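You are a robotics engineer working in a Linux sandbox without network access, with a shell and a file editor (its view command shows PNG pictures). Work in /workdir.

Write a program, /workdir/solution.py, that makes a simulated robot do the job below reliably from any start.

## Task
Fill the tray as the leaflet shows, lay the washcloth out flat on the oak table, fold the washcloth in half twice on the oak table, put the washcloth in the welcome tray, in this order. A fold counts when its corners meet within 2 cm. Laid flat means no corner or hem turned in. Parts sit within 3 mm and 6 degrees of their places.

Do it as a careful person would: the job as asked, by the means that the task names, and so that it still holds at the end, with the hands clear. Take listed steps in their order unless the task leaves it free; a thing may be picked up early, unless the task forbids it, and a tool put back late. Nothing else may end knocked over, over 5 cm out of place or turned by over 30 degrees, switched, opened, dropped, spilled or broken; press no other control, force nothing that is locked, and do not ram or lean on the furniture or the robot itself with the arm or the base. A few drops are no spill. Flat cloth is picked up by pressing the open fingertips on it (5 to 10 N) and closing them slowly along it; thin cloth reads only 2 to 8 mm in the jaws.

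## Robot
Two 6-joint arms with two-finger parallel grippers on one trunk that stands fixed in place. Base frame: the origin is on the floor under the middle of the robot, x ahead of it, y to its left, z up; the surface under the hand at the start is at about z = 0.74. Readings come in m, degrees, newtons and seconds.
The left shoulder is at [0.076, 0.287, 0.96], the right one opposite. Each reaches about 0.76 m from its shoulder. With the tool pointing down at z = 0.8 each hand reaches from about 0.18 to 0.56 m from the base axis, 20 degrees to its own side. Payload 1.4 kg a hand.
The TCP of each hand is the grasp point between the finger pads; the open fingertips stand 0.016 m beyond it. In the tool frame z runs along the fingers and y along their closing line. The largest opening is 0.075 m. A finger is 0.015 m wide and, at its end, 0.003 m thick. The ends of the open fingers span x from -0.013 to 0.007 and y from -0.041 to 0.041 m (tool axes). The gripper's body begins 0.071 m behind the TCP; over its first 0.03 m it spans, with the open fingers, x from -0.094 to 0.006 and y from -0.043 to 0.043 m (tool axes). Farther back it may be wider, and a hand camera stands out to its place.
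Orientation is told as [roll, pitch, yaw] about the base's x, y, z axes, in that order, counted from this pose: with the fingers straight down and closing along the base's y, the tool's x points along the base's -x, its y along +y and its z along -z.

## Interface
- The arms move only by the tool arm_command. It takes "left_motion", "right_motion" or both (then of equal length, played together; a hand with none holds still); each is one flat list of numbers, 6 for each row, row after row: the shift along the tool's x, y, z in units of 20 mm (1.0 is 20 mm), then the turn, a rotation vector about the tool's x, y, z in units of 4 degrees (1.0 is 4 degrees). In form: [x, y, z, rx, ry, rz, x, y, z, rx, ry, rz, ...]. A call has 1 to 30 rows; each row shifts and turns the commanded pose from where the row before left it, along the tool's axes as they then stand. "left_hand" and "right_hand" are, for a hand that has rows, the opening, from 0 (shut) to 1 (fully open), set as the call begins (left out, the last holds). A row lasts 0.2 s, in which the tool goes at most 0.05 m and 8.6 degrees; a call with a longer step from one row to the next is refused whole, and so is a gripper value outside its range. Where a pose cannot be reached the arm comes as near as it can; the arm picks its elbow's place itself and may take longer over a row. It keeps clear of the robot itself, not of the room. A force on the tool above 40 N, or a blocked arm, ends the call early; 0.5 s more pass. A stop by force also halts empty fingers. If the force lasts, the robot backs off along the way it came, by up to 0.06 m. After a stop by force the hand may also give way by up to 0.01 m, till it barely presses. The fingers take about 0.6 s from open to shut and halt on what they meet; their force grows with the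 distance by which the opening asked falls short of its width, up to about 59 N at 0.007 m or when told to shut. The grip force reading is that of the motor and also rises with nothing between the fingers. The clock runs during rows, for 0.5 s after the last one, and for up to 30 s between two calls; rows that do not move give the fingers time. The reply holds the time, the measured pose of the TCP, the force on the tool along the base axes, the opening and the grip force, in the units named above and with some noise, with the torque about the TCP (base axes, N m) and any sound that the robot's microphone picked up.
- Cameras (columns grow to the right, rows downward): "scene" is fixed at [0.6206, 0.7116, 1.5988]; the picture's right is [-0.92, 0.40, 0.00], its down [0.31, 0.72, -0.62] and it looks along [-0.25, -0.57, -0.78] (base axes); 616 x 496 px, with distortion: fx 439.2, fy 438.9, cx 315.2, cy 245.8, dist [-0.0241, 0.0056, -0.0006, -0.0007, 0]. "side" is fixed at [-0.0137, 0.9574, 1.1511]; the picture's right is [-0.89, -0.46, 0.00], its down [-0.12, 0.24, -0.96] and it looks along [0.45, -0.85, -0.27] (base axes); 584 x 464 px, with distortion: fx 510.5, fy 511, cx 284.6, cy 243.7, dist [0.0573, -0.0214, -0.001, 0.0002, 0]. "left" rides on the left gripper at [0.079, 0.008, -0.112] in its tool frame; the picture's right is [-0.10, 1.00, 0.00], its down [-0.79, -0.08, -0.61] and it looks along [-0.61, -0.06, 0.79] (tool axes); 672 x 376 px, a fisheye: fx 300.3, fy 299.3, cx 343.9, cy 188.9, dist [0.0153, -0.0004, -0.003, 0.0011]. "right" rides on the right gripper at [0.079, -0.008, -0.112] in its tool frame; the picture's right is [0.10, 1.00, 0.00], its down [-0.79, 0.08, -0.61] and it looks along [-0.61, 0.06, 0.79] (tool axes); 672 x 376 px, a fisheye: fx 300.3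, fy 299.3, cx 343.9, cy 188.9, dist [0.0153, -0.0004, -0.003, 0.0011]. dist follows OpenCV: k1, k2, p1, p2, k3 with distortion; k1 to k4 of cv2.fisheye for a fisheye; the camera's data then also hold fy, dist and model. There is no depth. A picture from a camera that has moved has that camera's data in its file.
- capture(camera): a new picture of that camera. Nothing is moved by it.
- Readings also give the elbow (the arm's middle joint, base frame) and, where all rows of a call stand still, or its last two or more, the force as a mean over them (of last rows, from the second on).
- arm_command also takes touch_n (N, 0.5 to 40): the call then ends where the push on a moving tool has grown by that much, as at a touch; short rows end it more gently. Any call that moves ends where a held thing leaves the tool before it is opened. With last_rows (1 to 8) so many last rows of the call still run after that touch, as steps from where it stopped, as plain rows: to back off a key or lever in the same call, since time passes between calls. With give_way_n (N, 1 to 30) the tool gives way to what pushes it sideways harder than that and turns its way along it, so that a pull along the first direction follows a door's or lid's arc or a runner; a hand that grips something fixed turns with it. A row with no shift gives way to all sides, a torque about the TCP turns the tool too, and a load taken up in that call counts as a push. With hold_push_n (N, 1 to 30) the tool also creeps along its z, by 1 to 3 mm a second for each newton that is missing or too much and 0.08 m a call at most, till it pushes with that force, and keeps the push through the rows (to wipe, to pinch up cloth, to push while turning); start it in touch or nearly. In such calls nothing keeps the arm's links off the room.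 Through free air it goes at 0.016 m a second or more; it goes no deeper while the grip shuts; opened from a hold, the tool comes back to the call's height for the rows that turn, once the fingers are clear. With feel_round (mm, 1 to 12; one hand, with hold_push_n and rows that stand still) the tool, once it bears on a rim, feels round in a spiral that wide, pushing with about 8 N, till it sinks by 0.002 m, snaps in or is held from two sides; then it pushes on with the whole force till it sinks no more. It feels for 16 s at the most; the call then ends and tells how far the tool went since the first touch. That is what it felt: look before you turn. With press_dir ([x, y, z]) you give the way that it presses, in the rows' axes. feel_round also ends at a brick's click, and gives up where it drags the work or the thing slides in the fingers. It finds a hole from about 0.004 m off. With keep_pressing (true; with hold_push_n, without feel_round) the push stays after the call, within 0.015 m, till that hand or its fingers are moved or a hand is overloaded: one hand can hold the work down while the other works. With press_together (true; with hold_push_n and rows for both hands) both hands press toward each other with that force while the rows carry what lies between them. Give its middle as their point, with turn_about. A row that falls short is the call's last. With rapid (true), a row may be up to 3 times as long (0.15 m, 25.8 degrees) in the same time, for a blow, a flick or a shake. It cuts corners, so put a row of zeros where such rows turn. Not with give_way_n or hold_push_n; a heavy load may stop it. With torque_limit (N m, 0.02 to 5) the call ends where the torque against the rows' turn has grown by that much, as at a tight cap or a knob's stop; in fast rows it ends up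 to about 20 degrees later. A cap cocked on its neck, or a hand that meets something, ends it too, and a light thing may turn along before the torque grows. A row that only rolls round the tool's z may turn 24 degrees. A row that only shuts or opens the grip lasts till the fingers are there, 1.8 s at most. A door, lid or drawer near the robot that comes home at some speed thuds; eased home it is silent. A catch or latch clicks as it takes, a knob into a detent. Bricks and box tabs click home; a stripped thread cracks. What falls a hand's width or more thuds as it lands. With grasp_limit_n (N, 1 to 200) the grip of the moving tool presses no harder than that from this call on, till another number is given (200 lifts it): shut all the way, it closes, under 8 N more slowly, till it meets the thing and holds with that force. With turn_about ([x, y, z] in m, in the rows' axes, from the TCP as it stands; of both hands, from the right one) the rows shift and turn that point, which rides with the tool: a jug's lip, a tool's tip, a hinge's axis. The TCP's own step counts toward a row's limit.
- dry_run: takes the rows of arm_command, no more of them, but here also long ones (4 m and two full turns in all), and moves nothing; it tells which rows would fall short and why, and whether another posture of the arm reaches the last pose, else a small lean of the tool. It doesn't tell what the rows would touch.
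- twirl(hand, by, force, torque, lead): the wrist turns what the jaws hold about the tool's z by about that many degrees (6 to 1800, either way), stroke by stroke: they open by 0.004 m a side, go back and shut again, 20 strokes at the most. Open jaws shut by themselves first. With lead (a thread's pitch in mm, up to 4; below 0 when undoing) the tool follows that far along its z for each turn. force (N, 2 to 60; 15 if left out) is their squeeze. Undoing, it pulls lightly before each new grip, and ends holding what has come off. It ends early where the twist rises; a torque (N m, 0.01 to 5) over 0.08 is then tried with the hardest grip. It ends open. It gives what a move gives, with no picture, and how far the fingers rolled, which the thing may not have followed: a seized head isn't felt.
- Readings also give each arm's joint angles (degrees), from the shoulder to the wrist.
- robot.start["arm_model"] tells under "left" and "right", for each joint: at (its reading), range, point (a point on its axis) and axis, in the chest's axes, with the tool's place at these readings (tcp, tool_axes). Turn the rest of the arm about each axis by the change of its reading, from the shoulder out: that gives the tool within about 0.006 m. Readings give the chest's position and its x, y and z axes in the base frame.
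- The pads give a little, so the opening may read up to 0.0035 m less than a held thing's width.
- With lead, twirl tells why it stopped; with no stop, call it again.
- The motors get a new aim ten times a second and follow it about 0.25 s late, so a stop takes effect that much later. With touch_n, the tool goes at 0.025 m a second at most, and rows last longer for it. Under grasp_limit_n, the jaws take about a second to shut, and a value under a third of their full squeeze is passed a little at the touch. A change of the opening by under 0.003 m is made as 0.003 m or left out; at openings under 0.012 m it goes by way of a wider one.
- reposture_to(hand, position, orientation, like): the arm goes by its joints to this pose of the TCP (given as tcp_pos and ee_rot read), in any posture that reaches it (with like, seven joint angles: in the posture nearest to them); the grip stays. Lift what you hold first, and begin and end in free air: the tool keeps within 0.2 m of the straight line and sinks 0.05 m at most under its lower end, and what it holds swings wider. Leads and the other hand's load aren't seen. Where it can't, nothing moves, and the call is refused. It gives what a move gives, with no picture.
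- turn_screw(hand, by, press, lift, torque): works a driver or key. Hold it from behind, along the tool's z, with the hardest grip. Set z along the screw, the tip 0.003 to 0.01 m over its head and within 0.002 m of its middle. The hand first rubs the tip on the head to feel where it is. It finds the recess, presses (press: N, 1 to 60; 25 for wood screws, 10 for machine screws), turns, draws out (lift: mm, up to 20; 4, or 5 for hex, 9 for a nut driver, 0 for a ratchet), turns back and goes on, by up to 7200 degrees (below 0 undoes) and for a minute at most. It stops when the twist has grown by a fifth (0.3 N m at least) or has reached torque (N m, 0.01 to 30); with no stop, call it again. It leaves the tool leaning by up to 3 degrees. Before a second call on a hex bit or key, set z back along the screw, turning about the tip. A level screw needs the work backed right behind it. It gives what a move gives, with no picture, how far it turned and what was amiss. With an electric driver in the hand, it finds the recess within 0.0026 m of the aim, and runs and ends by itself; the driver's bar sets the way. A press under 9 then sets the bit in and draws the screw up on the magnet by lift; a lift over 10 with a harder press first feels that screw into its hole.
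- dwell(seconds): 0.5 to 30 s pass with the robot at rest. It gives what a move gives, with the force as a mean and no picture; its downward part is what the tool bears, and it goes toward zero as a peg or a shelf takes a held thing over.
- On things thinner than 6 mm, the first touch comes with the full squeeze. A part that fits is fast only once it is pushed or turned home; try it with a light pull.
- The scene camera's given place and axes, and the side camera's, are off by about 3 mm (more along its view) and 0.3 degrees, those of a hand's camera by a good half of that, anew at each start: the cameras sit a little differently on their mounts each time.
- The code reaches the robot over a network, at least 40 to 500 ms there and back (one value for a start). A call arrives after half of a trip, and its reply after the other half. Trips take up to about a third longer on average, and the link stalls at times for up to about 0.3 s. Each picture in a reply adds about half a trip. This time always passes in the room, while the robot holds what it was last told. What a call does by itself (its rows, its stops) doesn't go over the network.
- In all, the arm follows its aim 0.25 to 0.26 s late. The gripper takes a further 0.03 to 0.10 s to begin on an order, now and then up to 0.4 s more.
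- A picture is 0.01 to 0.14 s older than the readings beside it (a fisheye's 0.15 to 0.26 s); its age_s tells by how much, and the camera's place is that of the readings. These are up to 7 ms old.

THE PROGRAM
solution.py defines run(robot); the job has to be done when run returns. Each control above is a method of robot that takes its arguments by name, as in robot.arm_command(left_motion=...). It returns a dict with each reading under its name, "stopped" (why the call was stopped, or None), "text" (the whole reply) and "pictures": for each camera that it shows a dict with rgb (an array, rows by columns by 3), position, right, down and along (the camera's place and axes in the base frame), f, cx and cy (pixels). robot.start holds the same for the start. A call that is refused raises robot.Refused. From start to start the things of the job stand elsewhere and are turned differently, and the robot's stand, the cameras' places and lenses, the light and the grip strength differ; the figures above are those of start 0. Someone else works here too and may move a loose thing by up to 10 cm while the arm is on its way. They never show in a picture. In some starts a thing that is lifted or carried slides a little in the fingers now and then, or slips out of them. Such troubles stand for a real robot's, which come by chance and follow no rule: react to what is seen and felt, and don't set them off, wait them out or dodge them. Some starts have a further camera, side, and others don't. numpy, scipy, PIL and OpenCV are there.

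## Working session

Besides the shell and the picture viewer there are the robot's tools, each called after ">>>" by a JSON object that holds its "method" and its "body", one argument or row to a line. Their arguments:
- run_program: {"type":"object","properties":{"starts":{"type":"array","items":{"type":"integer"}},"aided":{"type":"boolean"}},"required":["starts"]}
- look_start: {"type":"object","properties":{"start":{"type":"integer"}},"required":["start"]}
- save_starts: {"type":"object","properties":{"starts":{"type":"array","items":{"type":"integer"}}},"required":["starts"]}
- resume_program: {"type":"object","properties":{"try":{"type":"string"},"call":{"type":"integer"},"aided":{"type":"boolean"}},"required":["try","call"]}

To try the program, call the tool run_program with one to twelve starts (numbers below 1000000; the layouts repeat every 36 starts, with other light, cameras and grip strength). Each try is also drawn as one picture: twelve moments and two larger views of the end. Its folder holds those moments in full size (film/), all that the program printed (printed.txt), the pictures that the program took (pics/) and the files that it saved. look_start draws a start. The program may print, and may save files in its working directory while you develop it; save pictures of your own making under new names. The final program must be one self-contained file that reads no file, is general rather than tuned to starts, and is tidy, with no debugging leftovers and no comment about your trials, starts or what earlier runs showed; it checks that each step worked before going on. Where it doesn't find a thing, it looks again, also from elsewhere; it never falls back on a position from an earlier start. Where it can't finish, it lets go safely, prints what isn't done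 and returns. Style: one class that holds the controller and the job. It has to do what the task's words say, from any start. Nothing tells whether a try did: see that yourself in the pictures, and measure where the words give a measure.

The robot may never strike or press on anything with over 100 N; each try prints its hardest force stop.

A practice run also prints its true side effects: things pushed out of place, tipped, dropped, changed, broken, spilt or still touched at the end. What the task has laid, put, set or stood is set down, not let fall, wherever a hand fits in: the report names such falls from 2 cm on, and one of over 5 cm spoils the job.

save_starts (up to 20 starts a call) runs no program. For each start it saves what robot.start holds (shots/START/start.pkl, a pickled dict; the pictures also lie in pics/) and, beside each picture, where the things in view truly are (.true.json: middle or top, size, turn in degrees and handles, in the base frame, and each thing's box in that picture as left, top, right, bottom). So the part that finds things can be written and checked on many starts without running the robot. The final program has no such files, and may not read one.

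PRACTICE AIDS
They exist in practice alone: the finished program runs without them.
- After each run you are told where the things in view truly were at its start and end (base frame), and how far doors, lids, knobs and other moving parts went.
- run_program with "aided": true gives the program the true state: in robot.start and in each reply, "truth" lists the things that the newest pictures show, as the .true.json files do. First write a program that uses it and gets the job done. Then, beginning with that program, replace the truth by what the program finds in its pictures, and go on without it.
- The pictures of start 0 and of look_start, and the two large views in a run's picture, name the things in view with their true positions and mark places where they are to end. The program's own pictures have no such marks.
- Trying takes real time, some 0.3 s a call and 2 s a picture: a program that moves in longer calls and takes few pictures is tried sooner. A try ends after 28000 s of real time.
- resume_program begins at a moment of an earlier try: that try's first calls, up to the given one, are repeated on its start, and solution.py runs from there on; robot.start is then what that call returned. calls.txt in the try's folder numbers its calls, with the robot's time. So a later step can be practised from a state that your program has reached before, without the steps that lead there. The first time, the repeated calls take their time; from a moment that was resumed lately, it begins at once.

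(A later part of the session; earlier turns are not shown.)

```bash
cd /workdir/dev; sed -n 238,396p src/g_parts.py
```

```text
    def take(self, plan):
        """Grasp and lift a part as planned; False, with the hand clear again, if it is not where it was thought to be.

        A part that was found again in the same spot after the hand's camera missed it is taken on trust.
        """
        name, hand = plan["name"], plan["hand"]
        hidden = any(size(middle - self.middle(name)) < 0.012 for middle, _ in self.blind)

        def grasp():
            thing = self.things[name]
            return thing["place"] + thing["axes"] @ plan["offset"], thing["axes"] @ plan["tool"]

        planned, tool = grasp()
        way = self.retreat(tool)
        self.park(OTHER[hand])
        self.travel(hand, self.joints_for(hand, *self.clear_pose(hand, planned, tool, way)), plan["opening"])
        for stations, step in (([0.045], 0.02), ([0.01, 0], 0.015)):
            seen = self.track(self.look(hand), name)
            if not (seen or hidden) or size(grasp()[0] - planned) > 0.015:
                self.blind += [(self.middle(name), tool)] * (not seen)
                self.rise(hand)
                return False
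            place, tool = grasp()
            self.steer(hand, [(place + far * way, tool) for far in stations], step)
        self.settle(hand, place, tool, 0.0015, 2)
        self.hold_still([hand], 2, 0.0, grasp_limit_n=12 if name == "flower" else 45)
        place, tool = self.pose(hand)
        self.squeeze(name, place, tool)
        thing = self.things[name]
        leeway = self.resting(name, thing["axes"], 0.0015) * [1, 1, 3, 1, 1, 0.3]
        found, axes, match = self.fit_part([self.look(hand)], name, thing["place"], thing["axes"], leeway, (8, 6, 4, 2.5, 2))
        if match < FAIR:
            found, axes = thing["place"], thing["axes"]
        self.load = dict(name=name, hand=hand, width=self.width(hand), place=(found - place) @ tool, axes=tool.T @ axes,
                         origin=dict(name=name, hand=hand, place=spot(found, thing["place"][2]), axes=axes, then=tool))
        self.busy.add(hand)
        if not max(plan["width"] - 0.008, 0.001) < self.width(hand) < plan["width"] + 0.007:
            self.release(plan["opening"])
            return False
        place, tool = self.goal(hand)
        self.steer(hand, [(place + 0.035 * UP, tool)], 0.012)
        self.steer(hand, [self.clear_pose(hand, place, tool, below=self.hang())], 0.02)
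        del self.things[name]
        return True

    def squeeze(self, name, place, tool):
        """Note a part where shut jaws leave it: square to them and midway between them."""
        found, axes, across = self.things[name]["place"], self.things[name]["axes"], tool[:, 1]
        level = [axis for axis in (axes.T if PARTS[name]["square"] else axes.T[2:]) if abs(axis[2]) < 0.5]
        if level:
            along = min(level + [np.cross(UP, level[0])], key=lambda axis: abs(unit(axis) @ across))
            spin = turn(-np.arctan(along @ across / (np.cross(UP, along) @ across)) * UP)
            found, axes = place + spin @ (found - place), spin @ axes
        centre = found + axes[:, 2] * (PARTS[name]["grip"] if name == "flower" else PARTS[name]["balls"][:, 2].mean())
        self.note(name, found - spot(across, 0) * ((centre - place) @ across) / size(across[:2]) ** 2, axes)

    def load_pose(self, place, tool):
        """Pose of the held part for a pose of the tool."""
        return place + tool @ self.load["place"], tool @ self.load["axes"]

    def hang(self):
        """How far the held part reaches from the TCP."""
        return size(self.load["place"]) + 0.01

    def fit_load(self, views):
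        """Pose of the held part in the room and its match, from its hand's picture and any others."""
        name, (place, tool) = self.load["name"], views[0]["tool"]
        found, axes = self.load_pose(place, tool)

        def fit(drop, shift, swing, slide, reaches):
            leeway = np.kron(np.eye(2), tool) * [shift, 0.0007, shift, swing / 2, swing, swing / 2]
            leeway[:3, 3:] = np.cross(leeway[3:, 3:].T, found + axes @ PARTS[name]["balls"][:, :3].mean(0) - place).T
            return self.fit_part(views, name, found - drop * UP, axes, np.c_[leeway, [0, 0, slide, 0, 0, 0]], reaches)

        if len(views) > 1:
            return fit(0, 0.004, 0.05, 0.005, (8, 6, 4, 2.5, 2))
        firm = fit(0, 0.001, 0.015, 0.001, (6, 4, 2.5, 2))
        slid = max((fit(drop, 0.001, 0.05, 0.005, (16, 10, 6, 4, 2.5, 2)) for drop in (0, 0.008, 0.016, -0.008)), key=lambda trial: trial[2])
        return slid if slid[2] > firm[2] + 0.1 else firm

    def check_load(self, *views):
        """Correct the part's pose in the jaws, in which it may have slid; False if the pictures do not show it well enough."""
        load, (place, tool) = self.load, views[0]["tool"]
        if self.width(load["hand"]) < load["width"] / 2:
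            raise RuntimeError(f"the {load['name']} has slipped from the jaws")
        found, axes, match = self.fit_load(views)
        if match > FAIR / len(views):
            load["place"], load["axes"] = (found - place) @ tool, tool.T @ axes
        return match > FAIR / len(views)

    def tool_for(self, place, axes, tool):
        """The tool pose near these tool axes that gives the held part this pose; a round part keeps its spin."""
        held = tool @ self.load["axes"]
        if PARTS[self.load["name"]]["square"]:
            tool = axes @ self.load["axes"].T
        else:
            tool = turn(np.cross(held[:, 2], axes[:, 2])) @ tool
        return place - tool @ self.load["place"], tool

    def carry(self, hand, place, tool):
        """Bring the held part over a pose of the tool, and see that it is still in the jaws."""
        self.travel(hand, self.joints_for(hand, *self.clear_pose(hand, place, tool, below=self.hang())), step=0.03, below=self.hang())
        view = self.look(hand)
        self.check_load(view)
        return view

    def release(self, opening=0.0):
        """Open the jaws, at first barely so that they flick nothing, and take the hand away from what it held."""
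        hand, name, width = self.load["hand"], self.load["name"], self.width(self.load["hand"])
        place, tool = self.pose(hand)
        self.note(name, *self.load_pose(place, tool))
        self.load = None
        self.busy.discard(hand)
        self.steer(hand, [(place + 0.3 * (self.goal(hand)[0] - place), tool)])
        for gap in (width + RELEASE, max(opening, width + 2 * RELEASE + 0.001)):
            self.hold_still([hand], 2, gap)
        self.steer(hand, [(self.goal(hand)[0] + 0.045 * self.retreat(tool), tool)], 0.012)
        view = self.look(hand)
        self.rise(hand)
        return view

    def rise(self, hand):
        """Take an empty hand above the clutter."""
        if self.room(hand, self.joints(hand), skip=["arm"]) < 0.005:
            place, tool = self.goal(hand)
            self.steer(hand, [self.clear_pose(hand, place - 0.03 * UP, tool)])

    def withdraw(self, hands=HANDS):
        """Take empty hands above the clutter, by way of a step aside if they are in each other's way."""
        for hand in hands:
            for _ in range(3):
                try:
                    self.rise(hand)
                    break
                except RuntimeError:
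                    self.step_aside(hand)

    def set_down(self, plan):
        """Stand or lay the held part on a level face; False if it is not seen to stay as it was put."""
        hand, name = plan["hand"], plan["name"]
        self.carry(hand, *self.tool_for(plan["place"], plan["axes"], plan["then"]))
        place, tool = self.tool_for(plan["place"], plan["axes"], plan["then"])
        self.steer(hand, [(place + 0.03 * UP, tool), (place + 0.015 * UP, tool), (place + 0.006 * UP, tool)], 0.025)
        self.sink(hand, self.pose(hand)[0][2] - place[2] + 0.002)
        view = self.release()
        self.note(name, spot(self.things[name]["place"], plan["place"][2]), plan["axes"])
        return self.track(view, name)

    def mouth(self, view, name):
        """Where a picture shows the opening of a part's seat; None if it does not."""
        point = self.tray_points(spot(PARTS[name]["seat"], PARTS[name]["rim"]))
        if name == "flower":
            _, shift, depth = self.mark(view, "vase", *self.seat("vase"), 2.5 / size(point - view["place"]))
            return self.on_level(view, self.project(view, point) + shift, point[2]) if depth > MARKED else None
        fit = self.fit_to_tray(view, 1)
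        return None if fit is None else self.on_level(view, self.project(fit, point), point[2])

    def line_up(self, helped):
        """Measure the held part against the opening under it, if helped also from the side; returns that opening."""
```

```bash
cd /workdir; cat runs/073_start374/notes.txt | cut -c1-170 | head -150
```

```text
[37 t=73] missing []
[37 t=73] plan soap False right 3.113 pitch -35 yaw 112.6
[39 t=91]   track soap True [-0.6  1.4  0. ] err [-0.5  1.5  0.8]
[41 t=93]   track soap False [0. 0. 0.] err [ -4.1 -79.5   0.8]
[42 t=94] search soap
[46 t=101] plan soap False left 2.465 pitch -40 yaw -65.49
[49 t=112]   track soap True [-2.9  2.3  0. ] err [-0.8  0.3  0.8]
[51 t=113]   track soap True [-1.   0.3  0. ] err [-1.8  0.6  0.8]
[60 t=124]   load 1 [-0.6 -0.  -0. ] [ 0.1  0.1 -0. ] w 31 
[68 t=133]   track soap True [ 2.  -0.3  0. ] err [-0.4  1.   0.1]
[68 t=133] plan flower False left 2.608 pitch -25 yaw -50.45
[70 t=138]   track flower True [-1.8  1.4  0. ] err [-0.1  0.7  0. ]
[72 t=140]   track flower True [ 0.7 -2.8  0. ] err [ 0.6 -2.1  0. ]
[79 t=150]   load 1 [ 0.2 -0.4  0. ] [ 0.   0.1 -0. ] w 5.5 
[87 t=159]   track flower True [1.3 2.  0. ] err [ 0.5 -0.6  0.1]
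[87 t=159] plan flower False left 2.258 pitch -25 yaw -51.41
[89 t=165]   track flower True [-0.4 -0.4  0. ] err [ 0.4 -0.8  0.1]
[91 t=167]   track flower True [-0.1 -0.7  0. ] err [ 0.2 -1.5  0.1]
[98 t=175]   load 1 [0.8 0.  0.6] [ 0. -0.  0.] w 5.3 
[106 t=184]   track flower True [-0.2 -0.3  0. ] err [-0.6 -1.9  0.1]
[106 t=184] plan flower False left 2.321 pitch -25 yaw -52.4
[108 t=190]   track flower True [-0.5  1.2  0. ] err [-1.2 -0.7  0.1]
[110 t=191]   track flower True [ 0.6 -0.9  0. ] err [-0.5 -1.5  0.1]
[117 t=200]   load 1 [ 0.3 -0.2  0.2] [ 0.  0. -0.] w 5.3 
[125 t=209]   track flower True [1.2 0.1 0. ] err [ 1.2 -1.9  0.1]
[125 t=209] plan flower False left 2.385 pitch -25 yaw -53.4
[127 t=214]   track flower True [-1.   0.7  0. ] err [ 0.5 -0.9  0.1]
[129 t=215]   track flower True [-0.  -0.4  0. ] err [ 0.4 -1.4  0.1]
[136 t=223]   load 1 [ 0.5 -0.3  0.3] [ 0. -0. -0.] w 5.3 
[144 t=233]   track flower True [ 0.6 -0.1  0. ] err [-0.3 -1.4  0.1]
[144 t=233] plan flower False left 2.46 pitch -25 yaw -54.59
[146 t=238]   track flower True [0.5 1.3 0. ] err [0.5 0.1 0.1]
[148 t=240]   track flower True [-0.7 -0.3  0. ] err [-0.1 -0.1  0.1]
[156 t=249]   load 1 [ 0.4 -0.   0.3] [ 0. -0.  0.] w 5.3 
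[164 t=258]   track flower True [ 1.  -0.4  0. ] err [ 0.7 -1.2  0.1]
[164 t=258] plan flower False left 2.52 pitch -25 yaw -55.53
[166 t=262]   track flower True [-0.2  1.1  0. ] err [ 0.6 -0.1  0.1]
[168 t=264]   track flower True [-0.2 -1.4  0. ] err [ 0.3 -1.5  0.1]
[176 t=273]   load 1 [ 0.5 -0.   0.3] [ 0. -0.  0.] w 5.3 
[184 t=282]   track flower True [0.2 0.9 0. ] err [ 0.  -1.7  0.1]
[184 t=282] plan flower False left 2.647 pitch -25 yaw -57.5
[186 t=287]   track flower True [0.4 0.9 0. ] err [ 0.6 -0.7  0.1]
[188 t=288]   track flower True [-0.7 -0.   0. ] err [-0.1 -0.7  0.1]
[196 t=297]   load 1 [0.1 0.1 0. ] [-0.  0.  0.] w 5.5 
[204 t=307]   track flower True [0.8 0.8 0. ] err [ 0.7 -0.7  0.1]
[204 t=307] plan flower False right 2.659 pitch 5 yaw -44.24
[207 t=322]   track flower True [-1.6  2.2  0. ] err [-0.7  1.7  0.1]
[209 t=323]   track flower True [1.1 0.1 0. ] err [0.3 1.7 0.1]
[217 t=337]   load 1 [ 0.1  0.9 -0.1] [-0.   0.   0.1] w 5.5 
[225 t=346]   track flower True [-2.  -2.7  0. ] err [ 2.4 -0.9  0.1]
[225 t=346] plan vase False left 4.411 pitch -40 yaw -70
[228 t=352]   track vase True [-2.7 -2.   0. ] err [ 0.  -0.9 -1.5]
[230 t=354]   track vase True [ 4.  -1.8  0. ] err [ 4.  -2.7 -1.5]
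[237 t=365]   load 1 [ 0.5  0.2 -1.1] [ 0.1  0.5 -0.1] w 28.8 
[245 t=373]   track vase True [2.7 1.1 0. ] err [ 0.9 -0.7  0.1]
[245 t=373] plan yellow flask True right 0.007759 pitch -25 yaw 34.48
[248 t=382]   track yellow flask False [0. 0. 0.] err [  93.9 -164.    -0.4]
[248 t=382] search yellow flask
[252 t=392] plan yellow flask True right 0.07375 pitch -24.79 yaw 29.64
[254 t=395]   track yellow flask True [ 2.1 -0.7  0. ] err [ 1.6 -0.   0.7]
[256 t=396]   track yellow flask True [-0.  -0.2  0. ] err [ 1.5 -0.2  0.7]
[265 t=407]   load 1 [-1.2 -0.4  0.6] [ 0.1 -0.6 -0. ] w 28.5 
[268 t=410]   load 1 [ 0.9  0.3 -0.2] [-0.1  0.8  0. ] w 28.5 
[269 t=412]    miss [-2.1304  1.1343  2.0772]
[270 t=414]    miss [ 0.4608 -0.0648 -0.2401]
[271 t=416]    true [ 0. -1. 19.  0.] -> [ 0. -1.  2.  0.]
[272 t=416] insert yellow flask 0 at [ -1.4464  -1.2086 -12.8205] 0.7071 0.8019
[273 t=416]    true [ 0. -1.  2.  0.] -> [0. 0. 0. 0.]
[273 t=416] left 0.001518
[279 t=423] plan pink flask True right 6.756 pitch -0.06026 yaw -49.63
[281 t=425]   track pink flask True [0.4 0.3 0. ] err [-1.4 -1.3  0.7]
[283 t=427]   track pink flask True [1.3 1.6 0. ] err [-0.1  0.3  0.7]
[292 t=438]   load 1 [-1.5  0.  -0.1] [ 0.  -0.9 -0. ] w 28.5 
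[295 t=442]   load 1 [ 1.1 -0.1 -0.4] [0.1 0.8 0. ] w 28.5 
[296 t=444]    miss [-1.6675  2.0977  1.0024]
[297 t=445]    miss [-0.8171 -0.1342 -0.9319]
[298 t=447]    miss [-0.2884 -0.0904  0.8729]
[299 t=448]    true [ 1. -1. 16.  1.] -> [ 1. -1.  1.  0.]
[300 t=448] insert pink flask 0 at [ -0.4338   0.1969 -12.284 ] 0.5108 0.9038
[301 t=449]    true [ 1. -1.  1.  0.] -> [ 1. -1.  0.  0.]
[301 t=449] left 0.002637
[307 t=455] plan blue flask True right 0.5463 pitch -24.99 yaw 1.651
[309 t=458]   track blue flask True [ 1.3 -0.3  0. ] err [-0.9 -1.7  0.2]
[311 t=459]   track blue flask True [1.3 0.1 0. ] err [ 0.4 -1.6  0.2]
[320 t=469]   load 1 [-0.5 -0.1  0.1] [ 0.  -0.1 -0. ] w 28.3 
[323 t=472]   load 1 [ 0.5 -0.2 -0.2] [ 0.   0.5 -0. ] w 28.3 
[324 t=474]    miss [-0.3772  1.1227  1.7395]
[325 t=476]    miss [ 0.2744 -0.3766 -0.8583]
[326 t=478]    true [-1. -0. 20.  0.] -> [-1.  1.  2.  0.]
[327 t=478] insert blue flask 0 at [ -0.5864   0.224  -13.0864] 0.5697 0.861
[328 t=479]    true [-1.  1.  2.  0.] -> [-1.  1.  0.  0.]
[328 t=479] left 0.0002408
[334 t=484] plan vase True right 0.7737 pitch -14.89 yaw 2.112
[336 t=487]   track vase True [-0.8  0.1  0. ] err [-0.3 -2.2  0.1]
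[338 t=489]   track vase True [1.  0.5 0. ] err [ 0.7 -1.7  0.1]
[346 t=498]   load 1 [-0.6 -0.3  1.6] [ 0.1 -0.2 -0. ] w 28.5 
[349 t=501]   load 1 [0. 0. 0.] [0. 0. 0.] w 28.5 POOR
[349 t=501] TROUBLE the vase and its place are not to be made out
[350 t=505]    true [-2. -1. 29.  1.] -> [-4. -1. 82.  1.]
[353 t=508]   load 1 [-0.2 -0.   0.1] [-0.1  0.2  0. ] w 28.5 
[361 t=517]   track vase True [-0.9 -1.3  0. ] err [ 0.  -0.7  0.1]
[361 t=517] search vase
[368 t=534] plan vase True right 0.7865 pitch -20.43 yaw -2.912
[371 t=547]   track vase True [2.2 2.6 0. ] err [-0.1  0.9 -0.5]
[373 t=548]   track vase True [ 0.  -0.8  0. ] err [-0.1  0.1 -0.5]
[380 t=556]   load 1 [0.2 0.5 0.6] [ 0.1  0.2 -0.1] w 28.8 
[383 t=560]   load 1 [-0.6 -0.1  0.4] [-0.  -0.7 -0. ] w 28.8 
[384 t=562]    miss [0.9031 0.3584 1.4949]
[385 t=563]    miss [-0.7375  1.0463  1.1227]
[386 t=565]    miss [ 0.9809 -0.5004  0.5128]
[387 t=566]    miss [-0.5867  1.5229 -0.2066]
[388 t=568]    miss [ 0.4763 -0.5    -0.0938]
[389 t=571]    crept -8.797 None [1. 1. 0. 0.]
[391 t=572] insert vase 0 at [  2.0597   0.5329 -16.6464] 0.1526 0.3559
[391 t=572] left -0.0006
[402 t=586] inspect vase 0.2612 [-1.6592  0.8121  0.6974] 2.2
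[402 t=586] search vase
[406 t=594] inspect vase 0.2569 [-2.1887  1.0325  0.1349] 2.979
[480 t=815] inspect vase 0.7833 [0.7494 0.1314 0.0745] 1.493
[480 t=815] plan flower False left 2.242 pitch -20 yaw -46.36
[483 t=828]   track flower True [-2.6  0.9  0. ] err [-1.4 -1.8  0.1]
[485 t=830]   track flower True [ 1.4 -0.1  0. ] err [ 0.  -1.9  0.1]
[494 t=840]   load 1 [-0.1 -0.3 -0.2] [-0.   0.1 -0.1] w 5 
[502 t=849]   track flower True [-1.4 -1.5  0. ] err [-0.9 -3.5  0.1]
[502 t=849] plan flower False left 2.26 pitch -20 yaw -46.64
[504 t=856]   track flower True [0.  0.1 0. ] err [-0.9 -3.4  0.1]
[506 t=857]   track flower True [-0.3  0.8  0. ] err [-1.1 -2.5  0.1]
[514 t=866]   load 1 [ 0.2 -0.2  0.1] [-0.  -0.  -0.1] w 5 
[522 t=875]   track flower True [-1.3 -2.5  0. ] err [-1.7 -3.4  0.1]
[522 t=875] plan flower False left 2.246 pitch -25 yaw -47.9
[524 t=880]   track flower True [0.5 0.2 0. ] err [-1.3 -3.3  0.1]
[526 t=882]   track flower True [1.  1.4 0. ] err [-0.3 -1.9  0.1]
[534 t=891]   load 1 [-0.  -0.2 -0.1] [-0.  0. -0.] w 5 
[542 t=900]   track flower True [-0.5 -2.2  0. ] err [-1.4 -2.8  0.1]
[542 t=900] plan flower False left 2.297 pitch -25 yaw -48.81
[544 t=906]   track flower True [-0.2  0.2  0. ] err [-1.6 -2.7  0.1]
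[546 t=908]   track flower True [1.4 1.3 0. ] err [-0.3 -1.5  0.1]
[555 t=918]   load 1 [ 0.  -0.1 -0. ] [-0. -0. -0.] w 5 
[563 t=927]   track flower True [-0.4 -1.2  0. ] err [-1.3 -3.5  0.1]
[563 t=927] plan flower False left 2.309 pitch -25 yaw -49.01
[565 t=932]   track flower True [0.  0.5 0. ] err [-1.3 -2.9  0.1]
[567 t=934]   track flower True [1.4 1.  0. ] err [ 0.1 -2.   0.1]
[575 t=943]   load 1 [ 0.1 -0.1  0. ] [-0. -0. -0.] w 5 
[583 t=952]   track flower True [-0.5 -2.7  0. ] err [-1.6 -3.3  0.1]
[583 t=952] plan flower False left 2.329 pitch -25 yaw -49.34
[585 t=958]   track flower True [0.  0.1 0. ] err [-1.4 -3.1  0.1]
[587 t=960]   track flower True [1.5 1.  0. ] err [-0.1 -2.2  0.1]
[596 t=970]   load 1 [ 0. -0.  0.] [-0. -0. -0.] w 5 
[604 t=979]   track flower True [-1.3 -2.1  0. ] err [-1.4 -3.7  0.1]
[604 t=979] plan flower False left 2.292 pitch -25 yaw -50.41
```

```bash
cd /workdir; cat runs/073_start374/notes.txt | cut -c1-170 | sed -n 150,220p; cat dev/common.py; cat dev/src/a_head.py
```

```text
[604 t=979] plan flower False left 2.292 pitch -25 yaw -50.41
[606 t=984]   track flower True [0.1 0.  0. ] err [-1.3 -3.7  0.1]
[608 t=986]   track flower True [2.  1.6 0. ] err [ 0.6 -2.2  0.1]
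[616 t=995]   load 1 [-0.1 -0.1 -0.1] [-0.  0. -0.] w 5 
[624 t=1004]   track flower True [-1.4 -1.4  0. ] err [-1.7 -3.   0.1]
[624 t=1004] plan flower True right 1.823 pitch -44.91 yaw 50.27
[627 t=1014]   track flower True [ 4.9 -4.5  0. ] err [ 3.2 -7.5  0.1]
[629 t=1015]   track flower True [-41.1  49.4   0. ] err [ 3.4 -7.9  0.1]
import pickle, json, numpy as np, cv2, glob, os
def start(i): return pickle.load(open(f'/workdir/shots/{i}/start.pkl','rb'))
def truth(i):
    d={}
    for f in sorted(glob.glob(f'/workdir/shots/{i}/pics/*.true.json')):
        for t in json.load(open(f))['things']:
            k=t['name']+(' top' if 'top' in t else '')
            d.setdefault(k,t)
    return d
def save(name,rgb): cv2.imwrite('/workdir/v/'+name,cv2.cvtColor(np.ascontiguousarray(rgb).astype(np.uint8),cv2.COLOR_RGB2BGR))
def grid(ims,cols):
    h=max(i.shape[0] for i in ims); w=max(i.shape[1] for i in ims)
    rows=(len(ims)+cols-1)//cols
    g=np.zeros((rows*h,cols*w,3),np.uint8)
    for k,i in enumerate(ims):
        if i.ndim==2: i=np.dstack([i]*3)
        g[k//cols*h:k//cols*h+i.shape[0],k%cols*w:k%cols*w+i.shape[1]]=i
    return g
def label(im,s,p=(4,16)):
    im=np.ascontiguousarray(im).copy()
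    cv2.putText(im,str(s),p,cv2.FONT_HERSHEY_SIMPLEX,0.55,(0,0,0),3);cv2.putText(im,str(s),p,cv2.FONT_HERSHEY_SIMPLEX,0.55,(255,255,0),1);return im
def pic(run,name):
    b=f'/workdir/runs/{run}/pics/{name}'
    d=json.load(open(b+'.json'))
    for k in ('position','right','down','along','dist'): d[k]=np.array(d[k],float)
    d['rgb']=cv2.cvtColor(cv2.imread(b+'.png'),cv2.COLOR_BGR2RGB)
    return d
def picnames(run,cam=''):
    return sorted(os.path.basename(f)[:-4] for f in glob.glob(f'/workdir/runs/{run}/pics/*{cam}.png'))
class Fake:
    def __init__(s,st): s.start=st
def job(i):
    import job as jb
    return jb.Housekeeper(Fake(start(i)))
np.set_printoptions(linewidth=200,suppress=True,precision=3)
class Run:
    """A finished run, replayed offline."""
    def __init__(s,name):
        import job as jb
        if not os.path.isdir(f'/workdir/runs/{name}'): name=os.path.basename(sorted(glob.glob(f'/workdir/runs/{name}*'))[-1])
        s.name=name; d=pickle.load(open(f'/workdir/runs/{name}/log.pkl','rb')); s.log=d['log']; s.state=d['state']
        s.H=jb.Housekeeper(Fake(d['start'])); s.H.__dict__.update({k:v for k,v in d['state'].items() if k in ('flaw','tray','things','sightings','arm','mount','backdrop')})
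        caps=[e for e in s.log if e['kind']=='capture']
        names=sorted(picnames(name),key=lambda n:int(n.split('_')[0]))
        for e,n in zip(caps[::-1],names[::-1]): e['file']=n
        s.looks=[e for e in caps if 'camera' in e]
        T=[t for t in d['start'].get('truth') or [] if t['name']=='welcome tray' and 'top' in t]
        s.true_tray=np.array(T[0]['top'][:2])+[.047,0] if T else None
    def own(s,p,tray=None):
        if s.true_tray is None: s.true_tray=np.array(truth(int(s.name.split('start')[1].split('_')[0])%36)['welcome tray top']['top'][:2])+[.047,0]
        return s.H.tray_points(np.array(p,float)-[*s.true_tray,.74],tray)
    def view(s,e,final=False):
        if isinstance(e,int): e=[x for x in s.looks if x['n']<=e][-1]
        p=pic(s.name,e['file']); assert e['file'].endswith(e['camera']); p.setdefault('model','pinhole')
        if e['width'] is not None: p['width']=e['width']
        s.H.flaw=s.state['flaw'] if final else e['flaw']
        if 'mind' in e: s.H.__dict__.update(__import__('copy').deepcopy(e['mind']))
        v=s.H.view_of(e['camera'],p); v['n']=e['n']; v['tag']=e['tag']; v['truth']=e['truth']; return v
    def views(s,f=lambda e:True,final=False): return [s.view(e,final) for e in s.looks if f(e)]
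def mark(H,v,pts,col=(255,255,0),im=None,r=3,k=1):
    im=v['rgb'].copy() if im is None else im
    for p in H.project(v,np.array(pts,float).reshape(-1,3)): cv2.circle(im,(int((p[0]+.5)*k),int((p[1]+.5)*k)),r,col,1)
    return im
def ortho(H,v,c,half,cell,z=0.742):
    g=H.level_grid((c[0]-half,c[1]-half),(c[0]+half-1e-9,c[1]+half-1e-9),z,cell)[::-1,::-1]
    px=H.project(v,g); im=H.sample(v['rgb'],px)*np.where(H.sample(v['free'],px)>.99,1,.3)[...,None]
    return np.ascontiguousarray(im.clip(0,255).astype(np.uint8))
def opix(p,c,half,cell): return (int((c[1]+half-p[1])/cell),int((c[0]+half-p[0])/cell))
def fix_corners(R):
    """recompute the reports' corners with the tray's pose as it was after the calibration"""
    import job as jb
    last=[e for e in R.looks if e['flaw'] is not None and all(np.allclose(e['flaw'][h],R.state['flaw'][h]) for h in e['flaw'])][0]
    tray=[e['truth']['welcome tray'] for e in R.log if e['n']<=last['n'] and 'welcome tray' in (e.get('truth') or {})][-1]
    R.to_own=lambda p:R.H.tray_points((np.array(p)-jb.spot(tray['centre'],.74))@jb.turn([0,0,np.radians(tray['yaw']+90)]),last['tray'])
    for e in R.log:
        T=e.get('truth') or {}
        if 'report' in e and 'washcloth' in T: e['corners']=R.to_own(T['washcloth']['own_corners'])
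"""Fill the welcome tray as its leaflet shows, then flatten, fold and stow the washcloth."""
import contextlib
import itertools

import cv2
import numpy as np
from scipy import ndimage, optimize
from scipy.spatial.transform import Rotation

HANDS = ("left", "right")
OTHER = {"left": "right", "right": "left"}
JOINTS = [0, 1, 3, 4, 5, 6]          # the six real joints among the seven readings
STIFFNESS = np.array([80.0, 80, 80, 10, 10, 10])  # of the joints, N m per radian
RUN_UP = np.radians([1, 1.6, 1.8, -3.4, 1, 1])     # how far they all turn on the last stretch to an exact pose
UP = np.array([0.0, 0.0, 1.0])
TABLE = 0.74                         # height of the table top
CLUTTER = 0.085                      # nothing loose on it stands higher
JAW = 0.075                          # largest opening
PLATE = (0.16, 0.433, 0.861)         # front, half width and top of the plate that carries the arms
TIP = 0.016                          # fingertips beyond the TCP
RELEASE = 0.004                      # how far each finger opens to let a part go
VASE_HEIGHT = 0.048
GLOSS = 0.002                        # by how much the vase's mirroring wall makes it seem farther in the jaws
CLOTH = 0.297                        # side of the washcloth
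STEP = 0.002                         # fineness of its outlines
MARKED = 0.5                         # how much a mark stands out from its rim at the least, as a logarithm
MISHAPS = (RuntimeError, ValueError, cv2.error)  # what ends a piece of work, but not the program
SURE, FAIR = 0.5, 0.3                # how well an outline has to match when found and when followed

# The tray, in its own frame: origin under its middle, x toward the row of holes.
TRAY_HALF = (0.150, 0.105)
TRAY_TOP = 0.022
BAY = (-0.047, 0.0965, 0.0987)       # x of the middle, half sizes
BAY_FLOOR = 0.006
RECESS = (0.0746, 0.0169, 0.0267)
HOLE_X, HOLE_R = 0.122, 0.0151
HOLE_Y = (0.0700, 0.0231, -0.0238, -0.0701)

# What an arm's readings may be off by: joint zeros, give under gravity, play, base and hand offsets.
FLAW_MEAN = np.r_[np.zeros(6), 0.001, 0.0003, 0.012, 0.012, 0.002, 0.001, 0, 0, -0.005, 0, -0.014, np.zeros(6)]
FLAW_SPREAD = np.r_[0.015, 0.015, 0.015, 0.045, 0.035, 0.04, 0.0003, 0.0005, 0.006, 0.006, 0.002, 0.001,
                    0.012, 0.005, 0.004, 0.005, 0.007, 0.0015, 0.0015, 0.002, 0.003, 0.003, 0.003]

# The hand's shape in its tool frame: points on a finger (y from its pad) and balls (x, y, z, radius).
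FINGER = np.array([[0, 0, 0.016], [0, 0.003, 0.016], [0.007, 0.004, 0.009], [-0.013, 0.003, 0.007], [0.008, 0, -0.005],
                   [0.008, 0.007, -0.02], [-0.012, 0.006, -0.01], [-0.033, 0.005, -0.02], [-0.033, 0, -0.02],
                   [0.009, 0.016, -0.043], [-0.02, 0.01, -0.04], [-0.05, 0.008, -0.043], [0.01, 0.026, -0.066],
                   [-0.04, 0.02, -0.066], [-0.088, 0.005, -0.06]])
BALLS = np.array([[x, y, -0.089, 0.02] for x in (-0.076, -0.044, -0.012) for y in (-0.025, 0, 0.025)]
                 + [[-0.044, 0, -0.13, 0.035], [-0.044, 0, -0.17, 0.042], [0.01, 0, -0.125, 0.012],
                    [0.045, 0, -0.125, 0.012], [0.09, 0, -0.122, 0.025]])
GUARD = 0.004 + np.repeat([0, 0.027, 0.01, 0, -0.008], [30, 9, 2, 3, 5])  # what the robot keeps between these and its body


def turn(vector):
    """Rotation matrix (or matrices) of a rotation vector in radians."""
    return Rotation.from_rotvec(vector).as_matrix()


def twist(matrix):
    """Rotation vector of a rotation matrix."""
    return Rotation.from_matrix(matrix).as_rotvec()


def facing(yaw, pitch=0.0, roll=0.0):
    """Tool axes for angles in degrees; a pitch below zero points the fingers forward."""
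    angles = np.stack(np.broadcast_arrays(roll, pitch, yaw), -1)
    return Rotation.from_euler("xyz", angles, degrees=True).as_matrix() * [-1, 1, -1]


def unit(vector):
    vector = np.asarray(vector, float)
    return vector / (np.linalg.norm(vector, axis=-1, keepdims=True) + 1e-12)


def size(vector):
    return np.linalg.norm(vector, axis=-1)


def heading(vector):
    """Direction of a vector in the table's plane, in degrees."""
    return np.degrees(np.arctan2(vector[1], vector[0]))


def toward(degrees):
    """Level unit vector of a heading."""
    angle = np.radians(degrees)
    return np.stack([np.cos(angle), np.sin(angle), 0 * angle], -1)


def wrap(degrees, period=360):
    return (degrees + period / 2) % period - period / 2


def spot(xy, z):
    return np.array([xy[0], xy[1], z])


def ramp(value, low, high):
    return np.clip((value - low) / (high - low), 0, 1)


def enclosed(outline):
    """Area inside a level outline, above zero if it runs counterclockwise."""
    x, y = outline[:, 0], outline[:, 1]
    return (x @ np.roll(y, -1) - y @ np.roll(x, -1)) / 2


def shape(profile, balls, grip, square=False, crown=None, mark=None):
    """A mesh of stacked rings from rows (z, half length, half width, tinted up to the next row), all in mm.

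    balls cover the part; grip is the height at which it is held; crown is the radius and the heights of an
    untinted head that may hide the rest; mark is the height and radius of a round spot on top, and the tint it lacks.
    """
    rows = np.concatenate([np.linspace(a, [*b[:3], a[3]], int(size(np.subtract(a, b)[:3]) / 6) + 1, endpoint=False)
                           for a, b in zip(profile, profile[1:])] + [profile[-1:]])
    circle = toward(np.arange(32) * 11.25)
    ring = np.clip(circle * 2 ** 0.5, -1, 1) if square else circle
    mesh = ring * rows[:, None, [1, 2, 0]] + rows[:, :1, None] * UP
    head = None if crown is None else np.concatenate([circle * crown[0] + z * UP for z in crown[1:]]) / 1000
    return dict(mesh=mesh / 1000, tinted=rows[:-1, 3] > 0, balls=np.array(balls) / 1000, grip=grip / 1000,
                crown=head, square=square, mark=mark and (mark[0] / 1000, mark[1] / 1000, mark[2]))


FLASK = shape([(0, 0, 0, 1), (0, 14.5, 14.5, 1), (0.6, 15, 15, 1), (22.4, 15, 15, 0), (47, 15, 15, 1), (56, 15, 15, 1),
               (61, 12.8, 12.8, 1), (64, 9.5, 9.5, 0)],
              [(0, 0, 12, 15), (0, 0, 30, 15), (0, 0, 48, 15), (0, 0, 69, 10)], 48, crown=(9.5, 64, 78))
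VASE = shape([(0, 0, 0, 1), (0, 12.5, 12.5, 1), (2.5, 15, 15, 1), (48, 15, 15, 1), (48, 0, 0, 1)],
             [(0, 0, 12, 15), (0, 0, 34, 15)], 37, mark=(48, 4.8, 2))
FLOWER = shape([(0, 0, 0, 1), (0, 2.5, 2.5, 1), (51, 2.5, 2.5, 1), (54, 5.5, 5.5, 1), (62, 5.5, 5.5, 0)],
               [(0, 0, 5, 4), (0, 0, 20, 4), (0, 0, 35, 4), (0, 0, 60, 20)], 64, crown=(18, 62, 66), mark=(64.5, 3.1, 1))
SOAP = shape([(0, 0, 0, 1), (0, 23.5, 13.5, 1), (2.5, 25.7, 15.7, 1), (21.5, 25.7, 15.7, 1), (24, 23.5, 13.5, 1), (24, 0, 0, 1)],
             [(-11, 0, 8, 18), (11, 0, 8, 18)], 17, square=True)
BLOCK = shape([(0, 0, 0, 1), (0, 22, 22, 1), (28, 22, 22, 1), (28, 0, 0, 1)],
              [(x, y, 14, 14) for x in (-10, 10) for y in (-10, 10)], 20, square=True, mark=(28, 3, 2))

# Each part with the mix of redness, blueness and brightness that sets it off, and its seat in the tray.
PARTS = {
    "yellow flask": dict(FLASK, mix=(-0.5, -1, 0), seat=(HOLE_X, HOLE_Y[0], BAY_FLOOR), rim=TRAY_TOP),
    "pink flask": dict(FLASK, mix=(1, 1, 0), seat=(HOLE_X, HOLE_Y[1], BAY_FLOOR), rim=TRAY_TOP),
    "blue flask": dict(FLASK, mix=(-1, 0.6, -0.2), seat=(HOLE_X, HOLE_Y[2], BAY_FLOOR), rim=TRAY_TOP),
    "vase": dict(VASE, mix=(-0.8, 0, -0.6), seat=(HOLE_X, HOLE_Y[3], BAY_FLOOR), rim=TRAY_TOP),
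    "flower": dict(FLOWER, mix=(-1, -0.4, 0), seat=(HOLE_X, HOLE_Y[3], BAY_FLOOR + 0.012), rim=BAY_FLOOR + VASE_HEIGHT),
    "soap": dict(SOAP, mix=(-1.5, -1, 0), seat=(RECESS[0], 0, 0.012), rim=TRAY_TOP),
    "block": dict(BLOCK, mix=None),
}
ORDER = [name for name, part in PARTS.items() if "seat" in part]


class Housekeeper:
    """Controller of the two arms, their sight, and the job."""

    def __init__(self, robot):
        self.robot = robot
        self.now = robot.start
        self.arm = {h: self.read_arm(h) for h in HANDS}
        self.flaw = {h: FLAW_MEAN.copy() for h in HANDS}
        self.aim = {h: self.reading(h) for h in HANDS}
        self.mount = {h: self.read_mount(h) for h in HANDS}
        self.dice = np.random.default_rng(0)
        self.last_moved = None
        self.busy = set()
        self.adrift = set()
        self.shunned = {hand: [] for hand in HANDS}
        self.backdrop = 1.0
        self.tray = None
        self.sightings = []
        self.things = {}
        self.oak = {}
        self.seated = []
        self.load = None
        self.clues = []
        self.blind = []
        self.edge = self.site = self.home = None
        self.folded = False
        self.doubled = []
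        self.patience = 12
```

```bash
cd /workdir; grep -E "plan |TROUBLE|search|rake|insert|inspect" runs/073_start373/notes.txt | cut -c1-150 | head -100; ls runs/073_start374 runs/073_start374/film
```

```text
[37 t=70] search flower
[44 t=101] plan flower False left 3.04 pitch -29.44 yaw -88.26
[64 t=131] plan yellow flask True right 0.01157 pitch -25.01 yaw 20.12
[85 t=160] insert yellow flask 0 at [ -0.7581  -0.6195 -12.5287] 0.6806 0.8198
[92 t=167] plan pink flask True right 0.492 pitch -24.93 yaw -0.03705
[111 t=188] insert pink flask 0 at [  0.0245   0.3845 -12.9901] 0.4226 0.8729
[118 t=194] plan blue flask True right 0.5201 pitch -25.18 yaw -3.478
[137 t=216] insert blue flask 0 at [  1.7615   0.8226 -12.0802] 0.1294 0.8582
[144 t=222] plan vase True right 0.6387 pitch -24.95 yaw 2.496
[159 t=243] TROUBLE the vase and its place are not to be made out
[171 t=258] search vase
[184 t=288] plan vase False left 3.834 pitch 45.05 yaw 44.99
[206 t=320] plan vase True right 0.7212 pitch -25 yaw -5.309
[212 t=332] search vase
[332 t=696] inspect vase 0 [  0.7453   0.7734 -11.0539] 9.621
[332 t=696] TROUBLE the vase is not to be seen
[346 t=724] search vase
[433 t=1006] inspect vase 0 [ 0.3188 -0.916  -8.2431] 4.345
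[433 t=1006] TROUBLE the vase is not to be seen
[450 t=1045] search vase
[472 t=1106] plan vase True right 0.7623 pitch -15.03 yaw 0.2627
[491 t=1134] insert vase 0 at [  2.9391  -0.029  -17.9828] 0.4775 0.6111
[502 t=1146] inspect vase 0.7432 [-1.1629  0.625   0.1749] 0.9676
[502 t=1146] plan flower True right 1.264 pitch -29.84 yaw 49.98
[526 t=1182] insert flower 0 at [ -0.299    0.6216 -12.6573] 0.449 0.9157
[537 t=1197] inspect flower 0.9294 [-0.341   0.4003 -0.0514] 1
[537 t=1197] plan soap True right 1.518 pitch -35.04 yaw -2.501
[559 t=1222] insert soap 0 at [ 0.7738  0.2119 -6.3051] 1.395 0.9311
[574 t=1239] inspect flower 0.8497 [-0.1982  0.4743  0.1209] 1.02
[710 t=1528] inspect flower 0.9007 [ 0.5483 -0.0344  0.0886] 1.497
runs/073_start374:
calls.txt
film
film.png
log.pkl
notes.txt
pics
printed.txt
solution.py

runs/073_start374/film:
00_0s.png
01_48s.png
02_73s.png
03_127s.png
04_184s.png
05_262s.png
06_325s.png
07_452s.png
08_618s.png
09_810s.png
10_907s.png
11_1022s.png
```

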